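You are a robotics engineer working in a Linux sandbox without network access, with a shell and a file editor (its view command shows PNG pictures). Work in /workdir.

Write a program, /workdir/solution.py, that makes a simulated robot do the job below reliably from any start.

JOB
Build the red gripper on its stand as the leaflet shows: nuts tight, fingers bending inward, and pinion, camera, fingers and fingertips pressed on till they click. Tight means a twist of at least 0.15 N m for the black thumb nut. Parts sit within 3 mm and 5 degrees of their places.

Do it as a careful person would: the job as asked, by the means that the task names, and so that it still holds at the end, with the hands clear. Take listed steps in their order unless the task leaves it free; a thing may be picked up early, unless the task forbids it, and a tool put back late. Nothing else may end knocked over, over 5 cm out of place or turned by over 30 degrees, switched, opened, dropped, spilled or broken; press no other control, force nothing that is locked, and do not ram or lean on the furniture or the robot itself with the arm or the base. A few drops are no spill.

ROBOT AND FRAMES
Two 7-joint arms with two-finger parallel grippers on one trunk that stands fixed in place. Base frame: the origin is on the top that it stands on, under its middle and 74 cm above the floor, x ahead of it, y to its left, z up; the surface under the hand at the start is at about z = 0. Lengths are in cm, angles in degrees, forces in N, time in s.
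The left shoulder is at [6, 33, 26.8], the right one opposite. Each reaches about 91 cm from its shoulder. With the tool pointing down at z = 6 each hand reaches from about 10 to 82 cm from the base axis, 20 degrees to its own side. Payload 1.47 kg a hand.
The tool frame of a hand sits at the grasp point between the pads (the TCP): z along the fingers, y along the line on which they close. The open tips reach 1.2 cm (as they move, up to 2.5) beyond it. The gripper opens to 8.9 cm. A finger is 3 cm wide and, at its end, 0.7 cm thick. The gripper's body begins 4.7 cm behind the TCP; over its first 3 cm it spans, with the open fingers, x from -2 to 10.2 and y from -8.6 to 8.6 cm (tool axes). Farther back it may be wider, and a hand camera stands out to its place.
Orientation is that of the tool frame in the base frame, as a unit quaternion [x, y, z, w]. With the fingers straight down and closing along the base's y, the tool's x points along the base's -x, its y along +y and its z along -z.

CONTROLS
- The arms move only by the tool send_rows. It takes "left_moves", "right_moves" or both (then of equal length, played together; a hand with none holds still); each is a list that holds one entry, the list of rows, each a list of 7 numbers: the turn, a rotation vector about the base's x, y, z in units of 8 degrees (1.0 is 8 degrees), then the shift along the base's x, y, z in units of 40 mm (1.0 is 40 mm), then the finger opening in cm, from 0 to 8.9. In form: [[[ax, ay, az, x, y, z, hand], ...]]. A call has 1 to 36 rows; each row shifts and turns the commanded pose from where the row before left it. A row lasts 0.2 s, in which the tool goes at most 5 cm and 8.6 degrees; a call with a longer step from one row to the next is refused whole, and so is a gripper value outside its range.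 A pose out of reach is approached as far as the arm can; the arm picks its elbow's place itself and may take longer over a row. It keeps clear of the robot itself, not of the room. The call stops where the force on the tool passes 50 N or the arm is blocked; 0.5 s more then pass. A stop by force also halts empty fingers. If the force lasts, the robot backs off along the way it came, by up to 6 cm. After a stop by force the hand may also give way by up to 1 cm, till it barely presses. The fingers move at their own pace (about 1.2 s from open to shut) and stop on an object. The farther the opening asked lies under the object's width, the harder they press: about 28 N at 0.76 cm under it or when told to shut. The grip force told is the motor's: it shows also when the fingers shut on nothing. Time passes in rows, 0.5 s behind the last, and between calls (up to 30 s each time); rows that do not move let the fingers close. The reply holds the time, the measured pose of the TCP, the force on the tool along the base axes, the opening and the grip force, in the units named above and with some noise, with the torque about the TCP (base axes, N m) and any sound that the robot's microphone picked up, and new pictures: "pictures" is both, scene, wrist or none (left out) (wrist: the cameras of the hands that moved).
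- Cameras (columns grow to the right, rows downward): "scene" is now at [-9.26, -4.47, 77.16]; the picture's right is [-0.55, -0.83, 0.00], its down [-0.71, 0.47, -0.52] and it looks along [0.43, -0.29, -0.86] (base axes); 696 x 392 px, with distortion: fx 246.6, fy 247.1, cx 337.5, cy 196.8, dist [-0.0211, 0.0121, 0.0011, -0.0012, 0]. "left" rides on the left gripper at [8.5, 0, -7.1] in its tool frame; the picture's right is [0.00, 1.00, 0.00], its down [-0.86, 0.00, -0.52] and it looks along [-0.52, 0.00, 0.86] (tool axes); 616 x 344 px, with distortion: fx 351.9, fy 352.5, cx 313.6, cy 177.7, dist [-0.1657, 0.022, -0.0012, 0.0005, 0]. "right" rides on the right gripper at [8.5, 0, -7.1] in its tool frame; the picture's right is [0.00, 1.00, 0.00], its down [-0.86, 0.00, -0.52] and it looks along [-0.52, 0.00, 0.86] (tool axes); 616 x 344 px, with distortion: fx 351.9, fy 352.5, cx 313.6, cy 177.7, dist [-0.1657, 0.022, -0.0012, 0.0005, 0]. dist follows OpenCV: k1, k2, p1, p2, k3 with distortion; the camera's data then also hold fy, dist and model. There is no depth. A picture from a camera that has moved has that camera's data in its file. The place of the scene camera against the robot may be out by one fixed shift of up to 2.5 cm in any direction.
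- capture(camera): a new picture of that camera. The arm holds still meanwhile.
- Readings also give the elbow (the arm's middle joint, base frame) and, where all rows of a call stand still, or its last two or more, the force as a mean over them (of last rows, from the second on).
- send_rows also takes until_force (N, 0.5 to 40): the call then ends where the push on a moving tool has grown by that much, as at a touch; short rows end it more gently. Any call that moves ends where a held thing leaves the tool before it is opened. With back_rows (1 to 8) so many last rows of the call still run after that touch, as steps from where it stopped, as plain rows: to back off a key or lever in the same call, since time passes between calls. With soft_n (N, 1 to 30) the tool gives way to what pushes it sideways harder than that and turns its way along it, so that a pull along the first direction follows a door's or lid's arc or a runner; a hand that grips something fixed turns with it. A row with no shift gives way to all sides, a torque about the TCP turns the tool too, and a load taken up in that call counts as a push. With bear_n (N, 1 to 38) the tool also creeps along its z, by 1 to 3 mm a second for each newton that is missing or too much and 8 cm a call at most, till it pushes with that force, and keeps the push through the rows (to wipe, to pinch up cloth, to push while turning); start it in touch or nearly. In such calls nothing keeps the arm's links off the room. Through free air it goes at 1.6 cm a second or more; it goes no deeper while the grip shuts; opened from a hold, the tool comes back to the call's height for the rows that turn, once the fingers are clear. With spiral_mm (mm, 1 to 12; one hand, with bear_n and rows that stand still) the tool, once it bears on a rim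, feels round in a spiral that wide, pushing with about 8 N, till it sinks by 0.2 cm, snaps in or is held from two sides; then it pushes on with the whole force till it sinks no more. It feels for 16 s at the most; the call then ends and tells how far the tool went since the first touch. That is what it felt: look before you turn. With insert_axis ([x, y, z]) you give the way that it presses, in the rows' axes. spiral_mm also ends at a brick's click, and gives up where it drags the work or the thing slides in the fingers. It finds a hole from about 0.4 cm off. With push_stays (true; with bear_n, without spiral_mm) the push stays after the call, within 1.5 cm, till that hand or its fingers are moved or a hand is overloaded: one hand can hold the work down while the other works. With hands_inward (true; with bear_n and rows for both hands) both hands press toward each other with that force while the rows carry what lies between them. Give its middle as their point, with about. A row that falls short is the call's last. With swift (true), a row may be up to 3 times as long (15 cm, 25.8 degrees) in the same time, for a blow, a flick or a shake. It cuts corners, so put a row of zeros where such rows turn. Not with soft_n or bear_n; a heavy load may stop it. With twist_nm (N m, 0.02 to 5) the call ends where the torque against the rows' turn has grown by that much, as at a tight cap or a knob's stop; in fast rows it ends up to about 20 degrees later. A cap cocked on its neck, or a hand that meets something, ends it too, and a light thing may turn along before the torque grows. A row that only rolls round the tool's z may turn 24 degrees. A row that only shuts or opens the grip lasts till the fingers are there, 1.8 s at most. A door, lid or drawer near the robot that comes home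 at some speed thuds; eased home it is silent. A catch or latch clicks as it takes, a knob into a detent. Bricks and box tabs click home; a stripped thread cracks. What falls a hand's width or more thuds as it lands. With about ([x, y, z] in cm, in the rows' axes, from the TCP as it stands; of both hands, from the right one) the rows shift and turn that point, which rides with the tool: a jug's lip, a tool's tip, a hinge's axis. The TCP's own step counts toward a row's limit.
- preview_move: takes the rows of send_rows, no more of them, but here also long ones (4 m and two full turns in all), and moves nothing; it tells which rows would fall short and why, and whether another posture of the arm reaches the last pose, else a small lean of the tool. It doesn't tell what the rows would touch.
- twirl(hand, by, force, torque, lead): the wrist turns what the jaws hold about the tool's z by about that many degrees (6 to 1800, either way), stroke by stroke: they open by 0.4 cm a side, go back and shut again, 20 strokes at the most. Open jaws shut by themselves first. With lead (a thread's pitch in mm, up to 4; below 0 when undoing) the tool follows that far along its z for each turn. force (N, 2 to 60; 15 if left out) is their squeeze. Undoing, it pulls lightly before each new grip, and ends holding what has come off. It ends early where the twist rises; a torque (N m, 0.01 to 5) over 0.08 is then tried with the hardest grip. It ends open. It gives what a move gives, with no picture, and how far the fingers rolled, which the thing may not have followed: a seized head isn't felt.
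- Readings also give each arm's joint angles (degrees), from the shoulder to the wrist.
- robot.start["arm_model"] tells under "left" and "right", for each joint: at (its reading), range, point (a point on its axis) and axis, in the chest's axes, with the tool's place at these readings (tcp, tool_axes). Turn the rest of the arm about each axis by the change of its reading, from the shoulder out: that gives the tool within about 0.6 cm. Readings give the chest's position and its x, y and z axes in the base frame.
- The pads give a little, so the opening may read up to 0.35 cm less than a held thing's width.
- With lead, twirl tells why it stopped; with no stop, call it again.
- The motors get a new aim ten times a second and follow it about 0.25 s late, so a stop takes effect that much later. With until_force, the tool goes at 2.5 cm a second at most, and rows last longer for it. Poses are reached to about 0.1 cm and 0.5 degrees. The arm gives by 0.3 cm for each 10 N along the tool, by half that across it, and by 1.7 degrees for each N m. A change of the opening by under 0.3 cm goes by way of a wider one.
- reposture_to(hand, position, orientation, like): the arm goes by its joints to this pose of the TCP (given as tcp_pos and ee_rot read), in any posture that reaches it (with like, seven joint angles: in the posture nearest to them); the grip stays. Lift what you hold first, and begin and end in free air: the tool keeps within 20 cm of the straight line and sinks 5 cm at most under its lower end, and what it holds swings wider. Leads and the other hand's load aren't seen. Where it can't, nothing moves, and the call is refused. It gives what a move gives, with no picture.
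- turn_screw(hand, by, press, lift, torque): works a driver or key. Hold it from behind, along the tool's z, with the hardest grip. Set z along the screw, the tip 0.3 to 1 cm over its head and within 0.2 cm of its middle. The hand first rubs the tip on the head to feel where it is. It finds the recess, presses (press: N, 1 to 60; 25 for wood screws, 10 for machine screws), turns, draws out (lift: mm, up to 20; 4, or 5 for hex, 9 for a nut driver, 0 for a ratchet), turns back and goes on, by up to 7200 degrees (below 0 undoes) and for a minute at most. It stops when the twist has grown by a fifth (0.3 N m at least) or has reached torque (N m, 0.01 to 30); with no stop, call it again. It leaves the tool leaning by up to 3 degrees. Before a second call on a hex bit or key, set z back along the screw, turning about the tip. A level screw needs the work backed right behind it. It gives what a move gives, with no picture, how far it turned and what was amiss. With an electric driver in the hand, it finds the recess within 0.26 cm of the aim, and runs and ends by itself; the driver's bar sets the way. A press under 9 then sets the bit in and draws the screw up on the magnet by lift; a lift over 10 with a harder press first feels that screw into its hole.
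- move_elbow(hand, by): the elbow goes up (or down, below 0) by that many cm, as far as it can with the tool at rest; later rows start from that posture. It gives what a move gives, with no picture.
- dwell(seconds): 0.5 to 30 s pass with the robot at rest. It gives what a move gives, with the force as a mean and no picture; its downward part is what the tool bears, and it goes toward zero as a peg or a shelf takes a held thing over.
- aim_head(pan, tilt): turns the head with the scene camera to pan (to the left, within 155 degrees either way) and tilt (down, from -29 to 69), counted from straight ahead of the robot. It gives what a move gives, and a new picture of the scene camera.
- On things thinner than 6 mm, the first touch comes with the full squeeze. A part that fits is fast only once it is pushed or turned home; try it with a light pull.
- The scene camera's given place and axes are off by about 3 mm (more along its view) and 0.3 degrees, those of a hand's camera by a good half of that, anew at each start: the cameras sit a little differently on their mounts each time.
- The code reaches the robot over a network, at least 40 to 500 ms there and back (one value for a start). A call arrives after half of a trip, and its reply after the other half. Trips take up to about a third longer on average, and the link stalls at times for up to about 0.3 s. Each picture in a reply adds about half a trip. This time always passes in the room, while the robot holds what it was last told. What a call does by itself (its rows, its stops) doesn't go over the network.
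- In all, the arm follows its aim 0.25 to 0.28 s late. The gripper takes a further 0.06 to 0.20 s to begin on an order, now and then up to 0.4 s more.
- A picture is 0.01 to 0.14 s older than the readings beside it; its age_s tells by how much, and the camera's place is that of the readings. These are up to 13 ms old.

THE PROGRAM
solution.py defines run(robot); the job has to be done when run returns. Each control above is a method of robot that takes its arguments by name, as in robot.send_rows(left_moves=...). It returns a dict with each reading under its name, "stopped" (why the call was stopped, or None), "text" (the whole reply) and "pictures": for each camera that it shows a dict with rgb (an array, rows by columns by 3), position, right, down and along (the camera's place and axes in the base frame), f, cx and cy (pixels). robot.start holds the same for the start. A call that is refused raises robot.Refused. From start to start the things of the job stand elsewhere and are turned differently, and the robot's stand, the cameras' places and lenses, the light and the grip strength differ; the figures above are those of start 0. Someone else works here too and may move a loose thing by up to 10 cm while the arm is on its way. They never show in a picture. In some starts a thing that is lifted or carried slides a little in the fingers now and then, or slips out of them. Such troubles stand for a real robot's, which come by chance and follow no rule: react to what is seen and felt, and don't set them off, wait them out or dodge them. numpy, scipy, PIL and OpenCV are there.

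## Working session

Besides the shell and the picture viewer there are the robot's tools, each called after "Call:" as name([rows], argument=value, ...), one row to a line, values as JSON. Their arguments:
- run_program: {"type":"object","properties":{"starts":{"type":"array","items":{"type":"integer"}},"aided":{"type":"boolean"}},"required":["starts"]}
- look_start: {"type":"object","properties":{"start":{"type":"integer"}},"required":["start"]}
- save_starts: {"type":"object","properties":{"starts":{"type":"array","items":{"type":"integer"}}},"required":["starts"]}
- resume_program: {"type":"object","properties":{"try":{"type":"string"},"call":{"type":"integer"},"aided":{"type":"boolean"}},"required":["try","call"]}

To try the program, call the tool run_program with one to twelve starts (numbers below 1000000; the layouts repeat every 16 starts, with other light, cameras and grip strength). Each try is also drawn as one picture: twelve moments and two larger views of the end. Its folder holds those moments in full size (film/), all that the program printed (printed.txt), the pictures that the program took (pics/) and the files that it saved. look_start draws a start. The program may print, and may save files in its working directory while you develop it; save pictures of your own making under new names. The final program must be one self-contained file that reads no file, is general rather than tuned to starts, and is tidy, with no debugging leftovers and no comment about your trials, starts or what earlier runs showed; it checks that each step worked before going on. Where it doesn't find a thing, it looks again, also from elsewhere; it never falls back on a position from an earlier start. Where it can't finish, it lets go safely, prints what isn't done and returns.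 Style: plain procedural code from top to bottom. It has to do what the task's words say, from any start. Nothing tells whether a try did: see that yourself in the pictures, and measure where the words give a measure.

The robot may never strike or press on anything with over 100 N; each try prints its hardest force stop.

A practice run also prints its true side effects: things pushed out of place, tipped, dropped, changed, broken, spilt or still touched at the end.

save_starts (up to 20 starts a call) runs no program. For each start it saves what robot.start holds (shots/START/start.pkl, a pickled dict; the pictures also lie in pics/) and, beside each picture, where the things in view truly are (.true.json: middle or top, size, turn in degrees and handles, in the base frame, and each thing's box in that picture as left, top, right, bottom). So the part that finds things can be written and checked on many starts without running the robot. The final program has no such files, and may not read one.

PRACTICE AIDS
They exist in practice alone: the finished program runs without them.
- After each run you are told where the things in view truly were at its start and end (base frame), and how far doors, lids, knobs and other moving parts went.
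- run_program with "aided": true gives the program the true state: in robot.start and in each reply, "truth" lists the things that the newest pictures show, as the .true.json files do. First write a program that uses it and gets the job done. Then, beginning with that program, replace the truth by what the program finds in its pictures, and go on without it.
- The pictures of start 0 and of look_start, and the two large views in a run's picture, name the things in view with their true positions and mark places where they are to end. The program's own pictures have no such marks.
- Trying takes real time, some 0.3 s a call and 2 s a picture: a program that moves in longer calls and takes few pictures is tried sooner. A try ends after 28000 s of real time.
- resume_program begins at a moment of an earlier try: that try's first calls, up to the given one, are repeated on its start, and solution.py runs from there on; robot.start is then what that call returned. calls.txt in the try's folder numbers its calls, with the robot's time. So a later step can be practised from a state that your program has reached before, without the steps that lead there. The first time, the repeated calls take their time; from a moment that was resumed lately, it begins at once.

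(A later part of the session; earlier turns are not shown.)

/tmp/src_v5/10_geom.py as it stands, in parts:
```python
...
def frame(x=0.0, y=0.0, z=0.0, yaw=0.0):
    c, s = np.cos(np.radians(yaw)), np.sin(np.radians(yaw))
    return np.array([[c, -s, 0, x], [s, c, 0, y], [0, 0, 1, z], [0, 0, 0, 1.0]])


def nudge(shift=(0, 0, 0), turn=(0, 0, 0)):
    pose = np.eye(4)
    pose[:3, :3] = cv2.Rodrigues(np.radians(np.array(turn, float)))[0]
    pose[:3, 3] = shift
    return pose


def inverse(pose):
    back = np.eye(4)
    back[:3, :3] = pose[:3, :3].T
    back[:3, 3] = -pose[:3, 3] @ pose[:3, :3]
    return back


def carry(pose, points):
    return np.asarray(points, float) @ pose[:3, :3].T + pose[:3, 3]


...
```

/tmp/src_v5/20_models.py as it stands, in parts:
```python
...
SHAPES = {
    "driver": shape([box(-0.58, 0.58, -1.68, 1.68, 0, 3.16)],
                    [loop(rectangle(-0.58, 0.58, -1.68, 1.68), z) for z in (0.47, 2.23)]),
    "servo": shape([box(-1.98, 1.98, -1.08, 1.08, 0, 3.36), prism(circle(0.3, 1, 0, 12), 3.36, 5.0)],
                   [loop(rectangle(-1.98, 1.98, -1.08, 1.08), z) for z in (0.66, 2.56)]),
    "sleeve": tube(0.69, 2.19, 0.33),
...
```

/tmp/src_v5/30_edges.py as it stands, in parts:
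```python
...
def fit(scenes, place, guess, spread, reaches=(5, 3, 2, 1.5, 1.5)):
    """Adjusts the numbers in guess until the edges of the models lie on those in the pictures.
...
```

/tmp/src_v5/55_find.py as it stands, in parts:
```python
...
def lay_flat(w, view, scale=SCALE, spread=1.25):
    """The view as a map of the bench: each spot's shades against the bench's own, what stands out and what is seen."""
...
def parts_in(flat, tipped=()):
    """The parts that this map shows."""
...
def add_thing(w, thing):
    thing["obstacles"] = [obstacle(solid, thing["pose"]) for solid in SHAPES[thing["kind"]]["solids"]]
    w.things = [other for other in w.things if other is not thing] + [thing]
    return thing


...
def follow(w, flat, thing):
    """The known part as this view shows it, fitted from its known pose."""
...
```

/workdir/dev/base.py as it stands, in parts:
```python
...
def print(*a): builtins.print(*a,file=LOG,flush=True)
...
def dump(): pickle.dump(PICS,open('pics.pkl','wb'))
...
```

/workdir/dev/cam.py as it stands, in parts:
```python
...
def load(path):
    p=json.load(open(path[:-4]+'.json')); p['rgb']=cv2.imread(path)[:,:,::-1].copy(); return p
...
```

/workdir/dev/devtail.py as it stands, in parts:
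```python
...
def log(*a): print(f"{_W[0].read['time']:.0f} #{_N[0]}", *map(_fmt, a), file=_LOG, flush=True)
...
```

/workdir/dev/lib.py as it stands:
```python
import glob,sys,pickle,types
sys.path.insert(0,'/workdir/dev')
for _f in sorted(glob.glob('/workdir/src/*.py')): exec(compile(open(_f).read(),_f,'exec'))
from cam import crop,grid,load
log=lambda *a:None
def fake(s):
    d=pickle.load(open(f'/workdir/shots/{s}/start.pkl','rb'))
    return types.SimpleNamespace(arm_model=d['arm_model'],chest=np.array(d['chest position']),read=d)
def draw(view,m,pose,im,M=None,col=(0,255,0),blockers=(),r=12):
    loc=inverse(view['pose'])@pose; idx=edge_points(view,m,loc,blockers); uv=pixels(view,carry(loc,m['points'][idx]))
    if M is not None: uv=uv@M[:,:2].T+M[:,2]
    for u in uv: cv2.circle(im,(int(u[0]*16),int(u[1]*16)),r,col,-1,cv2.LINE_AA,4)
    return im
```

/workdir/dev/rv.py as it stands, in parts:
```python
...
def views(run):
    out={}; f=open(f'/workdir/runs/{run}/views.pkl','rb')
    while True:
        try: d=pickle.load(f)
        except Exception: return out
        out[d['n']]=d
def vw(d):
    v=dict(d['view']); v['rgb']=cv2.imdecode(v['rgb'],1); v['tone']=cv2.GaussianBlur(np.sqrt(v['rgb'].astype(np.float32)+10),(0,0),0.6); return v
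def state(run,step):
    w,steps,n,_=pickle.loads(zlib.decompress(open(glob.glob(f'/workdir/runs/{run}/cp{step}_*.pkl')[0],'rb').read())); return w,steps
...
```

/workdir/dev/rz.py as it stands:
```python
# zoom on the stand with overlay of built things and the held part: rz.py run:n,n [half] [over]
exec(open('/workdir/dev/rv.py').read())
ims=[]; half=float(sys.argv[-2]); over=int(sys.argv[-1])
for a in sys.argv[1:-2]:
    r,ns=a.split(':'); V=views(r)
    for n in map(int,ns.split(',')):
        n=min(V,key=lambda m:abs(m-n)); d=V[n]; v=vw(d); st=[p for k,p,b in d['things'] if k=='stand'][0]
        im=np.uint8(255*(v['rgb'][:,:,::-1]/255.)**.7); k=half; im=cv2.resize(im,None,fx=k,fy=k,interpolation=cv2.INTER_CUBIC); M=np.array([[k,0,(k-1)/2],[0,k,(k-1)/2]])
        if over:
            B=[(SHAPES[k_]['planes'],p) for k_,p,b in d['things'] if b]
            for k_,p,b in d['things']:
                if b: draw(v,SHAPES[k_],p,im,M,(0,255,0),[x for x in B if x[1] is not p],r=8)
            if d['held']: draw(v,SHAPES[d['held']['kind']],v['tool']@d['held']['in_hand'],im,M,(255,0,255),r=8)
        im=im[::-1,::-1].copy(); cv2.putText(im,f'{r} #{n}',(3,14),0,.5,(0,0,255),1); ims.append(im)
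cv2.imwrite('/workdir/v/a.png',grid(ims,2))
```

```bash
cd /workdir && cat > dev/t45.py <<'EOF'
exec(open('/workdir/dev/rv.py').read())
import re
for s in sys.argv[1:]:
    run=f'022_start{s}'; V=views(run); first=False; out=[]
    for l in open(f'/workdir/runs/{run}/log.txt'):
        if '  grip ' in l: first=True
        m_=re.search(r'#(\d+)   load (\w+) \[([^\]]*)\] ([\d.]+)',l)
        if not m_: continue
        if first: first=False; s0=float(m_.group(4)); continue
        n=int(m_.group(1)); d=V[n]; v=vw(d); h=d['held']; m=SHAPES[h['kind']]; pv=frame(*carry(h['in_hand'],h['point']))
        B=[(SHAPES[k_]['planes'],p) for k_,p,b in d['things'] if b]
        placed=lambda q: v['tool']@pv@nudge((q[0],0,q[1]),(0,q[2],0))@inverse(pv)@h['in_hand']
        q,sp=fit([(v,m,B)],lambda q,k: inverse(v['pose'])@placed(q),np.zeros(3),[.2,.1,4],(9,6,4,3,2,1.5,1.5))
        _,s1=fit([(v,m,B)],lambda q,k: inverse(v['pose'])@placed(q),np.zeros(3),[1e-4,1e-4,1e-4],(1.5,))
        out.append((s,n,h['kind'],s0,s1,float(m_.group(3).split()[0]),float(m_.group(4)),*q,sp))
    pickle.dump(out,open(f'/tmp/load{s}.pkl','wb'))
EOF
(python3 dev/t45.py 16 17 18 19 20 21 & python3 dev/t45.py 22 24 25 27 30 31; wait); python3 - <<'EOF'
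import pickle,glob,numpy as np,collections
R=sum([pickle.load(open(f,'rb')) for f in sorted(glob.glob('/tmp/load*.pkl'))],[])
D=collections.defaultdict(list)
for r in R: D[r[2]].append(r[3:])
np.set_printoptions(precision=2,suppress=True,linewidth=200)
print('s0 s_fixed x s_x | x z pitch s')
for k,v in D.items():
    v=np.array(v); print(f'{k:10}',np.median(v,0),(np.percentile(v,84,axis=0)-np.percentile(v,16,axis=0))/2)
for r in R:
    if r[4]<0.7*r[3] or abs(r[9])>4 or abs(r[5])>.09: print(*r[:3],np.array(r[3:]))
EOF
```

```text
s0 s_fixed x s_x | x z pitch s
driver     [ 0.55  0.5   0.    0.5   0.05 -0.04 -1.51  0.62] [0.05 0.11 0.02 0.11 0.03 0.02 2.72 0.1 ]
servo      [ 0.57  0.56  0.    0.57 -0.02  0.03  0.19  0.6 ] [0.07 0.06 0.02 0.06 0.04 0.05 0.61 0.05]
sleeve     [ 0.65  0.66 -0.    0.68  0.01 -0.01  0.54  0.7 ] [0.09 0.06 0.01 0.05 0.03 0.03 0.32 0.05]
deck       [ 0.58  0.55  0.    0.56  0.01 -0.05  0.12  0.65] [0.05 0.05 0.   0.05 0.   0.01 0.13 0.04]
pinion     [ 0.47  0.47 -0.01  0.48  0.    0.02  2.5   0.57] [0.04 0.04 0.01 0.05 0.01 0.01 0.51 0.04]
slider     [ 0.62  0.59 -0.01  0.6   0.01 -0.01  0.46  0.65] [0.07 0.08 0.01 0.09 0.05 0.04 2.56 0.09]
cover      [ 0.76  0.7   0.    0.7   0.   -0.02  0.01  0.73] [0.08 0.07 0.01 0.07 0.01 0.03 0.11 0.05]
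nut        [ 0.55  0.56  0.01  0.57 -0.03  0.02  1.36  0.64] [0.06 0.05 0.01 0.05 0.03 0.03 0.27 0.06]
camera     [ 0.59  0.58 -0.    0.59  0.02 -0.01  0.84  0.6 ] [0.04 0.04 0.01 0.04 0.05 0.03 1.82 0.06]
finger     [ 0.56  0.47  0.01  0.51  0.04 -0.02  0.79  0.56] [0.06 0.1  0.03 0.08 0.03 0.03 1.01 0.08]
fingertip  [ 0.61  0.56  0.    0.57 -0.07  0.06  1.3   0.75] [0.07 0.09 0.02 0.09 0.04 0.04 1.75 0.06]
16 54 driver [ 0.56  0.38 -0.06  0.39  0.03 -0.04 -1.7   0.48]
16 153 sleeve [ 0.52  0.2   0.17  0.47 -0.09 -0.07  0.78  0.59]
16 155 sleeve [ 0.52  0.18  0.17  0.47 -0.1  -0.06  0.72  0.55]
16 344 nut [ 0.49  0.07  0.17  0.42 -0.08 -0.13  1.8   0.6 ]
16 346 nut [ 0.49  0.11  0.22  0.46 -0.1  -0.11  1.    0.56]
16 384 finger [ 0.53  0.32 -0.07  0.51  0.14 -0.03  1.62  0.53]
16 398 finger [ 0.64  0.31  0.04  0.39  0.06 -0.01  3.3   0.52]
16 400 finger [ 0.64  0.32  0.05  0.41  0.09 -0.03  3.47  0.56]
17 234 slider [ 0.78  0.75 -0.    0.75 -0.11  0.03  4.32  0.75]
17 378 camera [ 0.57  0.57 -0.    0.57 -0.07  0.01  9.71  0.5 ]
17 380 camera [ 0.57  0.56 -0.01  0.56 -0.05 -0.01  9.86  0.49]
18 48 driver [0.62 0.63 0.06 0.62 0.06 0.03 4.36 0.72]
18 50 driver [ 0.62  0.38 -0.    0.39  0.12 -0.08  3.25  0.52]
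18 428 fingertip [ 0.49  0.53 -0.02  0.55 -0.07  0.07  4.28  0.71]
19 53 driver [0.57 0.59 0.   0.57 0.08 0.01 4.61 0.56]
19 239 slider [ 0.52  0.62 -0.01  0.63 -0.04 -0.05  4.18  0.73]
19 241 slider [ 0.52  0.57 -0.01  0.56 -0.03 -0.06  4.15  0.68]
20 418 fingertip [ 0.53  0.36 -0.06  0.66 -0.    0.03  2.74  0.79]
20 434 fingertip [ 0.66  0.46 -0.05  0.54 -0.04  0.05  3.77  0.7 ]
21 398 fingertip [ 0.74  0.46  0.03  0.49 -0.07  0.07  1.24  0.68]
21 400 fingertip [ 0.74  0.46 -0.02  0.51 -0.04  0.06  1.1   0.63]
25 53 driver [ 0.49  0.31 -0.05  0.34  0.07 -0.08 -1.9   0.44]
25 234 slider [ 0.56  0.46  0.02  0.49 -0.13  0.06  5.25  0.6 ]
25 236 slider [ 0.56  0.48  0.    0.48 -0.07 -0.01  4.57  0.55]
25 411 finger [ 0.46  0.32  0.03  0.41  0.08 -0.02  3.12  0.53]
27 92 sleeve [ 0.59  0.41 -0.04  0.48  0.06 -0.01  0.62  0.49]
27 94 sleeve [ 0.59  0.39 -0.04  0.46  0.03  0.01  0.4   0.46]
27 509 fingertip [ 0.54  0.62 -0.01  0.56  0.11 -0.08  6.69  0.73]
30 115 sleeve [ 0.02  0.3   0.12  0.66 -0.14 -0.    0.6   0.69]
30 117 sleeve [ 0.02  0.31  0.12  0.67 -0.12 -0.03  0.68  0.7 ]
30 245 slider [ 0.74  0.65 -0.04  0.78 -0.08  0.03  4.26  0.79]
30 247 slider [ 0.74  0.62 -0.03  0.76 -0.08  0.03  4.19  0.78]
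31 229 slider [ 0.64  0.46 -0.02  0.44  0.01 -0.06  5.05  0.67]
31 253 cover [ 0.62  0.07 -0.11  0.09 -0.01  0.12 -0.54  0.12]
31 255 cover [ 0.62  0.12  0.03  0.19 -0.08  0.07 -2.02  0.23]
31 386 camera [ 0.55  0.53 -0.    0.53 -0.07  0.01  8.26  0.47]
31 388 camera [ 0.55  0.51 -0.01  0.52 -0.04 -0.01  8.63  0.47]
31 404 finger [ 0.47  0.31 -0.03  0.33  0.03 -0.05  0.88  0.43]
31 406 finger [ 0.47  0.3  -0.05  0.37  0.04 -0.06  0.88  0.42]
```

```bash
cd /workdir && python3 dev/rv.py 022_start22:74,82,93,78 022_start16:322 022_start17:272 022_start21:147 022_start24:111 && cp v/a.png v/b.png && python3 dev/rv.py 022_start27:289,292 022_start30:221,112 022_start31:149 022_start16:146; cat src/55_find.py | sed -n 1,400p
```

```text
# ---------------------------------------------------------------- telling things from the bench

SCALE = 8

def shadow_of(solid, eye):
    """The outline on the bench that a solid covers as seen from the eye."""
    corners = solid.reshape(-1, 3)
    return eye[:2] + (corners[:, :2] - eye[:2]) * (eye[2] / np.maximum(eye[2] - corners[:, 2:], 0.3))


def paint(mask, low, scale, outlines):
    for outline in outlines:
        cv2.fillConvexPoly(mask, cv2.convexHull(np.int32((outline - low) * scale * 8)), 1, shift=3)
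    return mask


def grown(mask, size):
    return cv2.dilate(np.uint8(mask), cv2.getStructuringElement(cv2.MORPH_ELLIPSE, (2 * size + 1, 2 * size + 1))) > 0


def smoothed(values, weight, size):
    """The local weighted mean, which falls back on the overall mean where there is little weight."""
    shrink = lambda a: cv2.GaussianBlur(cv2.resize(a, None, fx=0.25, fy=0.25, interpolation=cv2.INTER_AREA), (0, 0), size / 4)
    weight = np.float32(weight)
    total, mean = values * weight[..., None], np.average(values, axis=(0, 1), weights=weight + 1e-9)
    wide = (cv2.blur(shrink(total), (25, 25)) + 1e-3 * mean) / (cv2.blur(shrink(weight), (25, 25)) + 1e-3)[..., None]
    return cv2.resize((shrink(total) + 0.03 * wide) / (shrink(weight) + 0.03)[..., None], values.shape[1::-1])


def open_bench(w, view, points):
    """Which of these points on the bench the view shows well enough, with nothing of the robot or the room before them."""
    eye, local = view["pose"][:3, 3], carry(inverse(view["pose"]), points)
    seen = (local[:, 2] > 0.5 * norm(local)) & on_bench(w, points, 1.2)
    for planes, pose in view["blockers"]:
        back = inverse(pose)
        seen[seen] = ~hidden(planes, carry(back, local[seen]), back[:3, 3], 0.22)
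    seen[seen] = ~hidden([thing["planes"] for thing in w.fixed if thing["low"][2] < 40], points[seen], eye, 0.35)
    rays = (points - eye) / norm(points - eye)[:, None]
    for ball in view.get("arms", ()):
        seen &= (norm(np.cross(ball[:3] - eye, rays)) > ball[3]) | (rays @ (ball[:3] - eye) < 0)
    return seen


def morph(mask, how, size):
    return cv2.morphologyEx(np.uint8(mask), how, np.ones((size, size), np.uint8)) > 0


def lay_flat(w, view, scale=SCALE, spread=1.25):
    """The view as a map of the bench: each spot's shades against the bench's own, what stands out and what is seen."""
    eye, (height, width) = view["pose"][:3, 3], view["rgb"].shape[:2]
    radius = max(spread * eye[2], 28)
    rim = on_level(view, [(u * width, v * height) for u in (0, 0.5, 1) for v in (0, 0.5, 1)], 0)[:, :2]
    low, high = np.maximum(rim.min(0), eye[:2] - radius), np.minimum(rim.max(0), eye[:2] + radius)
    x, y = np.meshgrid(*[np.arange(a, max(b, a + 8), 1 / scale) for a, b in zip(low, high)])
    points = np.dstack([x, y, 0 * x])
    spots, coarse = project(view, points), points[::3, ::3]
    seen = open_bench(w, view, coarse.reshape(-1, 3)).reshape(coarse.shape[:2]).repeat(3, 0).repeat(3, 1)[:len(x), :x.shape[1]]
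    seen &= in_picture(view, spots, 1) & (norm(points[..., :2] - eye[:2]) < radius)
    built = [thing for thing in w.things if thing.get("built")]
    drift = stand_drift(w, view) if built else np.eye(4)
    covers = [outline for thing in built for outline in outlines_of(thing["kind"], drift @ thing["pose"], eye)]
    seen &= ~grown(paint(np.zeros(seen.shape, np.uint8), low, scale, covers), int(0.25 * scale))

    view["light"] = shades(view["rgb"], 0.45)[..., 0].copy()
    shade = sample(shades(view["rgb"], 0.8), spots)
    plain = seen & (np.abs(shade - w.bench_shade[view.get("hand")]) < [0.55, 0.09, 0.045]).all(-1)
    for size, limits in ((4, [0.25, 0.09, 0.045]), (1.5, [0.16, 0.07, 0.04]), (1, 9)):
        ground = smoothed(shade, ~grown(~plain, 1), size * scale)
        plain = seen & (np.abs(shade - ground) < limits).all(-1)
    shade -= ground
    light, blue, green = sample(view["light"], spots) - ground[..., 0], shade[..., 1], shade[..., 2]
    hue = np.hypot(blue / np.where(blue > 0, 0.2, 0.115), green / 0.1)
    hue *= hue > 0.3 * cv2.dilate(hue, np.ones((5, 5), np.uint8))
    odd = seen & (np.hypot(light / np.where(light > 0, 0.22, 0.5), hue) > 1)

    across = carry(inverse(w.bench), points)[..., 1]
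    pale = odd & (blue < -0.65) & (green > 0.1) & (light > -0.2)
    band = np.abs(across - w.stripe) < 2
    stripe = np.median(shade[band & pale], axis=0) if (band & pale).sum() > 12 * scale ** 2 else np.array([0.1, -1.1, 0.3])
    share = np.clip(shade @ stripe / (stripe @ stripe), 0, 1.12)
    painted = band & odd & (np.abs(shade - share[..., None] * stripe) < [0.27, 0.12, 0.08]).all(-1)
    painted &= grown(painted & (share > 0.6), 2)
    odd &= ~painted
    odd &= ~morph(grown(painted, 1), cv2.MORPH_OPEN, 7) | morph(odd, cv2.MORPH_OPEN, 3)
    odd = morph(morph(odd, cv2.MORPH_CLOSE, 3), cv2.MORPH_OPEN, 3)

    grey = (blue > -0.5) & (blue < 0.2) & (np.abs(green + 0.03) < 0.18)
    tints = {"red": (blue < -0.55) & (green < 0.2 * blue), "green": (green > 0.14) & (blue > -1.5 * green),
             "yellow": (blue < -0.55) & (green > -0.08 * blue) & (green < -0.6 * blue),
             "purple": (green < -0.15) & (blue > -0.1), "grey": grey, "dark": grey & (light < -0.2)}
    return dict(view=view, low=low, scale=scale, points=points, seen=seen, bare=seen & ~odd & ~painted, odd=odd,
                painted=painted & ~odd, tints=tints, pale=across[pale],
                blockers=[(SHAPES[thing["kind"]]["planes"], drift @ thing["pose"]) for thing in built])


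def stand_drift(w, view):
    """The small shift between the stand's known place and where this view shows it."""
    if clear_sight(w, view, carry(w.stand["pose"], STAND["solids"][0][1])).sum() < 2:
        return np.eye(4)
    pose, support = fit_standing([view], STAND, w.stand["pose"], built_blockers(w, w.stand), (0.2, 0.2, 0.2), (4, 2, 1.5))
    return pose @ inverse(w.stand["pose"]) if support > 0.4 else np.eye(4)


def on_map(flat, layer, points):
    spots = (points[..., :2] - flat["low"]) * flat["scale"]
    inside = ((spots >= 0) & (spots < flat["seen"].shape[::-1])).all(-1)
    return inside & (sample(np.uint8(layer) * 255, spots) > 127)


def learn_bench(w, views):
    """The bench's colour in each hand's camera, and where its painted line runs, so that neither is taken for a thing."""
    for hand in OTHER:
        pictures = [view["rgb"] for view in views if view["hand"] == hand] + [w.robot.start["pictures"][hand]["rgb"]]
        shade = np.vstack([shades(rgb, 1.5)[::4, ::4].reshape(-1, 3) for rgb in pictures])
        w.bench_shade[hand] = np.median(shade[shade[:, 1] >= np.percentile(shade[:, 1], 75)], axis=0)
    across = np.concatenate([lay_flat(w, view, 3)["pale"] for view in views])
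    counts, edges = np.histogram(across, np.arange(w.bounds[0, 1], w.bounds[1, 1], 0.25))
    w.stripe = edges[np.convolve(counts, np.ones(7), "same").argmax()] + 0.125


def covered_map(w, layers):
    """A map in the bench's frame: 1 where something covers the bench, -1 where a picture shows it bare, else 0."""
    x, y = np.meshgrid(np.arange(-170, 170, 0.5), np.arange(w.bounds[0, 1], w.bounds[1, 1] + 12, 0.5))
    points, covered = carry(w.bench, np.dstack([x, y, 0 * x])), np.zeros(x.shape, np.float32)
    for flats in layers:
        covered[np.any([on_map(flat, flat["odd"], points) for flat in flats], axis=0)] = 1
        covered[np.any([on_map(flat, flat["bare"] | flat["painted"], points) for flat in flats], axis=0)] = -1
    return points, covered


def covered_rectangles(w, points, covered, length, depth, yaws, count):
    """The poses of the rectangles of this size that fit the covered patches best, with the share that is covered."""
    grid = np.dstack([*np.mgrid[-26:26.1:0.5, -26:26.1:0.5][::-1], np.zeros((105, 105))])
    scores = []
    for yaw in yaws:
        outside = (np.abs(carry(frame(yaw=-yaw), grid)[..., :2]) - [length / 2, depth / 2]).max(-1)
        total = lambda layer, mask: cv2.filter2D(np.float32(layer), -1, np.float32(mask), borderType=cv2.BORDER_CONSTANT)
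        scores.append((total(np.minimum(covered, 3 * covered), outside < 0)
                       + total(covered < 0, (outside > 0) & (outside < 2))) / (outside < 0).sum())
    score, turn = np.max(scores, axis=0), np.argmax(scores, axis=0)
    for _ in range(count):
        best = np.unravel_index(score.argmax(), score.shape)
        yield frame(*points[best], yaw_of(w.bench) + yaws[turn[best]]), score[best]
        score[norm(points - points[best]) < 0.8 * length] = -9


def find_leaflets(w, views):
    flats = [lay_flat(w, view, 4, 1.6) for view in views]
    points, covered = covered_map(w, [[lay_flat(w, view, 2, 2.2) for view in w.overviews], flats])
    for pose, share in covered_rectangles(w, points, covered, 42.6, 18.6, np.arange(-30, 31, 1.5), 3):
        if share > 0.5:
            pose = fit_standing(views, LEAFLET, pose @ frame(y=-9.3), spread=(1, 1, 2), reaches=(9, 6, 4))[0]
            w.fixed.append(obstacle(LEAFLET["solids"][0], pose))


def find_stand(w, views):
    """The pose of the gripper's stand, or None."""
    points, covered = covered_map(w, [[lay_flat(w, view, 4, 1.4) for view in views]])
    best, most = None, 0.55
    for pose, share in covered_rectangles(w, points, covered, 17.2, 11.3, np.arange(-90, 90, 3.0), 4):
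        corners = carry(pose, STAND["solids"][0][1])
        nearest = sorted(views, key=lambda view: (-clear_sight(w, view, corners).sum(), norm(view["pose"][:3, 3] - pose[:3, 3])))
        for view, turn in [(view, turn) for view in nearest[:2] for turn in (0, 180)]:
            found, support = fit_standing([view], STAND, pose @ frame(yaw=turn), reaches=(8, 6, 4, 3, 2, 1.5))
            if share > 0.3 and support > most:
                best, most = found, support
    return best


def resting_poses(kind):
    """The ways in which a part can lie on the bench, upright first."""
    corners, poses = SHAPES[kind]["corners"], [np.eye(4)]
    middle = corners.mean(0) * [1, 1, 0] + [0, 0, SHAPES[kind]["points"][:, 2].mean()]
    for plane in faces(corners):
        down, base = plane[:3], corners[np.abs(corners @ plane[:3] + plane[3]) < 0.02]
        pose = np.eye(4)
        pose[:3, :3] = Rotation.align_vectors([[0, 0, -1]], [down])[0].as_matrix()
        pose[2, 3] = -plane[3]
        outline = cv2.convexHull(np.float32(carry(pose, base)[:, :2]))
        steady = cv2.pointPolygonTest(outline, tuple(map(float, carry(pose, middle)[:2])), True) > (-0.1 if kind in ROUND else 0.1)
        alike = [-known[2, :3] for known in poses]
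        if kind in TWO_WAY:
            alike += [known * [-1, -1, 1] for known in alike]
        if kind in REVERSIBLE:
            alike += [-known for known in alike]
        if steady and all(abs(down[2] - known[2]) > 0.08 if kind in ROUND else down @ known < 0.97 for known in alike):
            poses.append(pose)
    return poses


RESTS = {kind: resting_poses(kind) for kind in TINTS}


def outlines_of(kind, pose, eye):
    return [shadow_of(carry(pose, solid), eye) for solid in SHAPES[kind]["solids"]]


def middle_of(kind, pose):
    corners = SHAPES[kind]["corners"]
    return carry(pose, (corners.min(0) + corners.max(0)) / 2)


def sure_outlines(kind, pose, eye):
    """The outlines that are sure to stand out; a sleeve's sides mirror the bench."""
    if kind == "sleeve" and abs(pose[2, 2]) > 0.99:
        return [shadow_of(max(carry(pose, SHAPES[kind]["solids"][0]), key=lambda end: end[0, 2]), eye)]
    return outlines_of(kind, pose, eye)


def likeness(patch, kind, pose):
    """How well the part's outline at this pose agrees with the patch of the map."""
    sure, whole = (paint(np.zeros(patch["blob"].shape, np.uint8), patch["low"], SCALE, outlines(kind, pose, patch["eye"])) > 0
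                   for outlines in (sure_outlines, outlines_of))
    shown = sure & ~patch["unseen"]
    if shown.sum() < max(0.4 * sure.sum(), 10):
        return 0.0
    spill = (patch["blob"] & grown(whole, 7) & ~grown(whole, 2)).sum()
    return patch[kind][shown].sum() / (shown.sum() + 1.5 * spill) * (shown.sum() / sure.sum()) ** 0.5


def placings(patch, kind, rest):
    """The few poses of a part, resting in this way, that cover the patch best."""
    upright = rest[2, 2] > 0.99
    yaws = [0] if kind in ROUND and abs(rest[2, 2]) > 0.99 else range(0, 180 if upright and kind in TWO_WAY else 360, 10)
    spot, found = np.argwhere(patch["blob"]).mean(0)[::-1] / SCALE + patch["low"], []
    for yaw in yaws:
        pose = frame(yaw=yaw) @ rest
        middle = middle_of(kind, pose)
        shrink = 1 - middle[2] / patch["eye"][2]
        pose = frame(*(patch["eye"][:2] + (spot - patch["eye"][:2]) * shrink - middle[:2])) @ pose
        outlines = sure_outlines(kind, pose, patch["eye"])
        shrink = 1 - (2 * middle[2] if kind == "sleeve" else middle[2]) / patch["eye"][2]
        low, high = np.vstack(outlines).min(0) - 0.8, np.vstack(outlines).max(0) + 0.8
        size = np.int32((high - low) * SCALE)[::-1]
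        if (size > patch["blob"].shape).any():
            return []
        mask = paint(np.zeros(size, np.uint8), low, SCALE, outlines)
        score = (cv2.matchTemplate(patch[kind], np.float32(mask), cv2.TM_CCORR)
                 - 0.5 * cv2.matchTemplate(np.float32(patch["blob"]), np.float32(grown(mask, 5) & ~grown(mask, 1)), cv2.TM_CCORR)) / mask.sum()
        best, at = cv2.minMaxLoc(score)[1::2]
        found.append((best, frame(*((patch["low"] + np.array(at) / SCALE - low) * shrink)) @ pose))
    peaks = []
    for (before, _), (score, pose), (after, _) in zip(found[-1:] + found, found, found[1:] + found[:1]):
        if score >= max(before, after):
            middle = middle_of(kind, pose)[:2]
            peaks.append((score, frame(*middle, 0, 5 * (after - before) / (2 * score - before - after + 1e-6)) @ frame(*-middle) @ pose))
    peaks.sort(key=lambda pair: -pair[0])
    return [pose for score, pose in peaks[:4] if score > max(0.3, peaks[0][0] - 0.15)]


def markings(flat, kind, pose):
    """Above 0 where the picture shows the marks that set this part apart from others of its size, below 0 where not."""
    view, eye = flat["view"], flat["view"]["pose"][:3, 3]
    light = lambda points: sample(view["light"], project(view, carry(pose, points)))
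    tinted = lambda tint, points: on_map(flat, flat["tints"][tint], shadow_of(carry(pose, points), eye)).mean()
    if pose[2, 2] < 0.99:
        return 0.0
    steps = [(np.median(light(first)) - np.median(light(second)), low, high) for first, second, low, high in CONTRASTS.get(kind, ())]
    if kind == "sleeve" and tinted("grey", ring(0.5, 2.19)) < 0.5:
        return -0.6
    if steps:
        return 0.2 * (kind == "camera") - sum(min(0.6, 4 * max(0, low - step, step - high)) for step, low, high in steps)
    if kind == "pinion":
        teeth = np.abs(np.fft.rfft(light(loop(circle(0.96, corners=96), 0.86))))[16:25].max() / 48
        return min(0.25, 3 * teeth - 0.1)
    if kind == "driver":
        fins = np.abs(np.fft.rfft(light(np.linspace([0, -1.6, 3.16], [0, 1.6, 3.16], 48))))[7:10].max() / 24
        sides = max(tinted("green", np.linspace([x, -1.4, 1.2], [x, 1.4, 1.2], 9)) for x in (-0.58, 0.58))
        return min(0.25, 3 * fins + 0.7 * sides - 0.2) - tinted("green", np.linspace([0, -1.4, 3.16], [0, 1.4, 3.16], 9))
    if kind == "servo":
        return -0.3 * (tinted("dark", loop(rectangle(-1.5, 0, -0.7, 0.7), 3.36)) < 1)
    return 0.0


def name_blob(flat, blob, kinds, tipped):
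    """The part that explains this blob best, or None."""
    rows, columns = np.nonzero(blob)
    area, margin = len(rows) / SCALE ** 2, int((2.5 + 0.35 * np.sqrt(len(rows)) / SCALE) * SCALE)
    corner = np.array([columns.min(), rows.min()]) - margin
    cut = lambda layer: np.pad(layer, margin)[rows.min():rows.max() + 2 * margin, columns.min():columns.max() + 2 * margin]
    patch = dict(blob=cut(blob), unseen=~cut(flat["bare"] | flat["odd"]), low=flat["low"] + corner / SCALE, eye=flat["view"]["pose"][:3, 3])
    sharpness = flat["view"]["focal"][0] / norm(flat["points"][blob].mean(0) - patch["eye"])
    best, scores = None, {}
    for kind in kinds:
        tinted = np.any([flat["tints"][tint] for tint in TINTS[kind]], axis=0)
        size = np.sort(np.ptp(SHAPES[kind]["corners"], axis=0))
        if tinted[blob].mean() < 0.25 or not 0.2 * size[0] * size[1] < area < 7 * size[1] * size[2] + 6:
            continue
        patch[kind] = np.float32(cut(np.where(flat["odd"], np.where(blob & tinted, 1, 0.1), 0)
                                     + flat["bare"] * (-0.3 if kind in ("sleeve", "driver") else -1)))
        for rest in RESTS[kind] if kind in tipped else RESTS[kind][:1]:
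            for pose in placings(patch, kind, rest):
                if likeness(patch, kind, pose) < 0.3:
                    continue
                pose, support = fit_standing([flat["view"]], SHAPES[kind], pose, flat["blockers"], reaches=np.maximum([0.3 * sharpness, 0.15 * sharpness, 0, 0], [3, 2, 1.5, 1.5]))
                agreement = likeness(patch, kind, pose)
                marks = markings(flat, kind, pose)
                score = 0.5 * agreement + support + marks - 0.08 * (rest[2, 2] < 0.99)
                scores[kind] = max(score, scores.get(kind, 0))
                if best is None or score > best["score"]:
                    best = dict(kind=kind, pose=pose, scores=scores, score=score, agreement=agreement, support=support, sharpness=sharpness, marks=marks)
    return best


def cover_of(flat, kind, pose):
    """The spots of the map that a part at this pose covers."""
    outlines = outlines_of(kind, pose, flat["view"]["pose"][:3, 3])
    return paint(np.zeros(flat["odd"].shape, np.uint8), flat["low"], flat["scale"], outlines) > 0


def parts_in(flat, tipped=()):
    """The parts that this map shows."""
    found, left = [], flat["odd"].copy()
    for _ in range(3):
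        count, labels = cv2.connectedComponents(np.uint8(grown(left, 2) | flat["painted"] & grown(left, 7)))
        for label in range(1, count):
            blob = (labels == label) & left
            part = name_blob(flat, blob, TINTS, tipped) if blob.sum() > 0.7 * SCALE ** 2 else None
            if part and part["score"] > 0.85 and part["support"] > 0.4:
                left &= ~grown(cover_of(flat, part["kind"], part["pose"]), 4)
                found.append(part)
            else:
                left &= ~blob
        left = morph(left, cv2.MORPH_OPEN, 5)
    return found


# ---------------------------------------------------------------- keeping track of what is where

GRID = np.dstack([*np.mgrid[-80:110:0.5, -120:120:0.5], np.zeros((380, 480))])


def add_thing(w, thing):
    thing["obstacles"] = [obstacle(solid, thing["pose"]) for solid in SHAPES[thing["kind"]]["solids"]]
    w.things = [other for other in w.things if other is not thing] + [thing]
    return thing


def forget(w, thing):
    w.things = [other for other in w.things if other is not thing]


def note_clutter(w, flat):
    """Marks on the ground map where the bench is bare (-1) and where something unnamed stands (1)."""
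    named = np.any([cover_of(flat, thing["kind"], thing["pose"]) for thing in w.things], axis=0)
    strange = morph(flat["odd"] & ~grown(named, 5), cv2.MORPH_OPEN, 5)
    count, labels = cv2.connectedComponents(np.uint8(on_map(flat, strange, GRID)))
    for label in range(1, count):
        blob = labels == label
        w.ground[blob & (w.ground == 0) if (w.ground[blob] > 0).any() else blob] = 1
    w.ground[on_map(flat, (flat["bare"] | flat["painted"]) & ~grown(strange, 1) | named, GRID)] = -1
    count, labels, stats = cv2.connectedComponentsWithStats(np.uint8(w.ground > 0))[:3]
    w.clutter = []
    for label in np.flatnonzero(stats[1:, cv2.CC_STAT_AREA] > 2) + 1:
        middle, size, yaw = cv2.minAreaRect(np.float32(GRID[labels == label][:, :2]))
        length, width = np.array(size) / 2 + 0.4
        w.clutter.append(obstacle(box(-length, length, -width, width, 0, min(10, 2.4 * min(length, width))), frame(*middle, 0, yaw)))


def follow(w, flat, thing):
    """The known part as this view shows it, fitted from its known pose."""
    view, kind = flat["view"], thing["kind"]
    sharpness = view["focal"][0] / norm(thing["pose"][:3, 3] - view["pose"][:3, 3])
    blockers = flat["blockers"] + [(SHAPES[other["kind"]]["planes"], other["pose"]) for other in w.things if other is not thing
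                                   and not other.get("built") and norm(other["pose"][:3, 3] - thing["pose"][:3, 3]) < 10]
    pose, support = max((fit_standing([view], SHAPES[kind], thing["pose"], blockers, (1, 1, 10), (reach * sharpness, 4, 3, 2, 1.5))
                         for reach in (0.25, 0.5)), key=lambda pair: pair[1])
    marks = markings(flat, kind, pose) * (0.3 if kind == "sleeve" else 1)
    return dict(kind=kind, pose=pose, support=support, marks=marks, agreement=0.7, score=0.35 + support + marks,
                scores={kind: 0.35 + support + marks}, sharpness=sharpness)


def notice(w, view):
    """Brings the list of loose things up to date with this view; returns the parts that it shows."""
    flat, found = lay_flat(w, view), []
    for thing in [thing for thing in w.things if not thing.get("built")]:
        cover, corners = cover_of(flat, thing["kind"], thing["pose"]), carry(thing["pose"], SHAPES[thing["kind"]]["corners"])
        if not cover.any() or clear_sight(w, view, corners).mean() < 0.6:
            continue
        if flat["odd"][cover].mean() < 0.15 and (flat["bare"] | flat["painted"])[cover].mean() > 0.6:
            forget(w, thing)
            w.hints.append((thing["kind"], thing["pose"][:3, 3]))
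        elif norm(thing["pose"][:3, 3] - view["pose"][:3, 3]) < 25:
            found.append(follow(w, flat, thing))
    found = [part for part in found if part["score"] > 0.8] + parts_in(flat, w.tipped)
    for part in found:
        part["merit"] = part["score"] + 0.025 * min(part["sharpness"], 20)
        inside = carry(part["pose"], SHAPES[part["kind"]]["points"]) * [1, 1, 0.3] + [0, 0, 0.2]
        rivals = [thing for thing in w.things if not thing.get("built")
                  and (norm((middle_of(thing["kind"], thing["pose"]) - middle_of(part["kind"], part["pose"]))[:2]) < 1.4
                       or (depth_in([solid["planes"] for solid in thing["obstacles"]], inside) < 0).mean() > 0.2)]
        stale = lambda thing: part["sharpness"] > 14 and thing["kind"] == part["kind"] and all(thing is not new for new in found)
        if all(stale(thing) or part["merit"] > thing["merit"] for thing in rivals):
            for thing in rivals:
                forget(w, thing)
            add_thing(w, part)
    note_clutter(w, flat)
    return [part for part in found if any(part is thing for thing in w.things)]Traceback (most recent call last):
  File "/workdir/dev/rv.py", line 29, in <module>
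    r,ns=a.split(':'); ims+=show(r,map(int,ns.split(',')))
                            ~~~~^^^^^^^^^^^^^^^^^^^^^^^^^^
  File "/workdir/dev/rv.py", line 20, in show
    d=V[n]; v=vw(d); im=v['rgb'][:,:,::-1].copy()
      ~^^^
KeyError: 112
```

View /workdir/v/b.png

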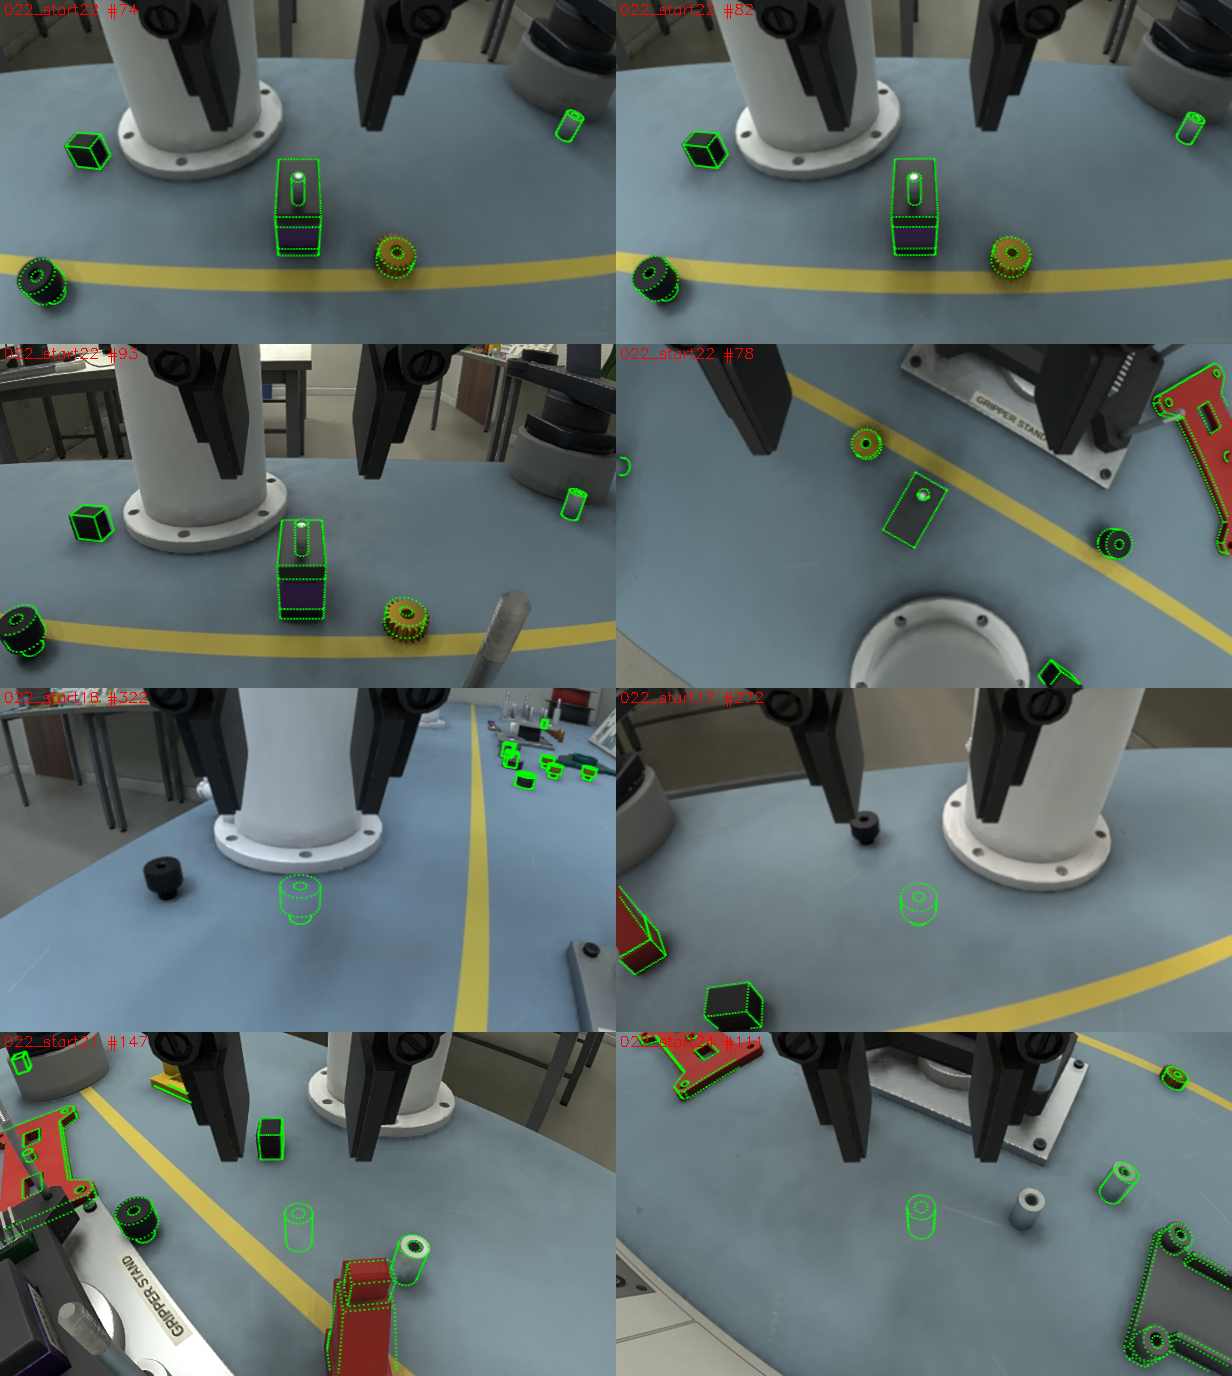

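```bash
cd /workdir && cat > dev/t46.py <<'EOF'
exec(open('/workdir/dev/rv.py').read())
def redo(run,step,n,kind):
    w,steps=state(run,step); V=views(run); d=V[n]; v=vw(d)
    w.things=[t for t in w.things if t.get('built')]
    for k,p,b in d['things']:
        if not b: add_thing(w,dict(kind=k,pose=p,score=1.0,merit=0.9,scores={k:1},sharpness=10))
    flat=lay_flat(w,v)
    for t in w.things:
        if t['kind']==kind and not t.get('built'):
            f=follow(w,flat,t); print(n,t['pose'][:2,3],f['pose'][:2,3],f['support'],f['marks'],f['score'])
    print([(p['kind'],round(p['score'],2)) for p in parts_in(flat,w.tipped)])
    return w,v,flat
if __name__=='__main__' and sys.argv[0].endswith('t46.py'):
    for n in (74,82,93): redo('022_start22',1,n,'servo')
    redo('022_start27',8,289,'slider')
    redo('022_start30',8,221,'slider')
    redo('022_start31',4,149,'sleeve')
EOF
python3 dev/t46.py; grep -A4 "#11[0-3]" runs/022_start30/log.txt | head -12 | cut -c1-150; python3 dev/rv.py 022_start27:289,292 022_start30:221,111 022_start31:149 2>&1 | tail -1
```

```text
74 [ 15.597 -25.389] [ 15.427 -25.353] 0.646663038769754 -0.3 0.6966630387697539
[('fingertip', np.float64(1.04)), ('pinion', np.float64(1.19))]
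82 [ 15.466 -25.363] [ 15.41  -25.367] 0.6543552796097657 -0.3 0.7043552796097656
[('fingertip', np.float64(1.04)), ('nut', np.float64(1.15)), ('pinion', np.float64(1.14))]
93 [ 15.471 -25.382] [ 15.592 -25.357] 0.7292449875775696 -0.3 0.7792449875775695
[('fingertip', np.float64(1.11)), ('pinion', np.float64(1.24))]
289 [23.941 49.89 ] [24.142 49.975] 0.07374651421592225 0.0 0.42374651421592224
[('brass nut', np.float64(1.01)), ('brass nut', np.float64(0.94))]
221 [17.166 45.081] [17.11  44.986] 0.010369506170533303 0.0 0.36036950617053326
[('slider', np.float64(1.13)), ('brass nut', np.float64(0.98)), ('brass nut', np.float64(0.99))]
149 [61.124 43.109] [61.186 42.986] 0.011393533174403106 -0.18 0.1813935331744031
[('camera', np.float64(1.25)), ('sleeve', np.float64(1.17)), ('pinion', np.float64(1.15)), ('brass nut', np.float64(0.94)), ('brass nut', np.float64(0.94))]
226 #110   grip 1.390 28.300 (-0.600 -0.100 0.100)
226 #111   load sleeve [-0.101  0.009 -0.    -0.    -0.    -0.   ] 0.020
229 #112 bring [16.588 13.094 16.258] [  72   14    0  126   22   43 -110] 4.140 0.799
231 #115   stand [19.312  6.896  0.007] [ 0.062 -0.047  0.007 -0.002 -0.002  0.117] 0.719
231 #115   load sleeve [ 0.115 -0.     0.    -0.     0.     0.   ] 0.662
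232 #117   stand [19.316  6.907  0.014] [-0.01   0.004  0.014 -0.001 -0.002  0.058] 0.695
232 #117   load sleeve [ 0.121 -0.     0.    -0.     0.     0.   ] 0.674
```

```bash
cd /workdir && cp v/a.png v/b.png; python3 dev/rz.py 022_start30:111,115 1.0 1; python3 - <<'EOF'
import cv2,numpy as np
a=cv2.imread('/workdir/v/b.png'); b=cv2.imread('/workdir/v/a.png'); cv2.imwrite('/workdir/v/b.png',np.vstack([a,b]))
EOF
grep -B6 "#110" runs/022_start30/log.txt | cut -c1-150
```

```text
208 #104   built sleeve [-0.022 -0.003  0.     0.   ] 0.749
208 #104   fastened True True
208 #104 === STEP 4 sleeve cpu 35.192
208 #104 fetch sleeve right [10.364  2.109] 0.000 1.136 (0 0 15 0 0.700) [  77    3    0  149   27   34 -126] True 19.010 0.409
220 #108   seen (([10.392  2.15 ] 0.861 0.801 0.000))
225 #109   down False [-0.003  0.009  0.032]
226 #110   grip 1.390 28.300 (-0.600 -0.100 0.100)
```

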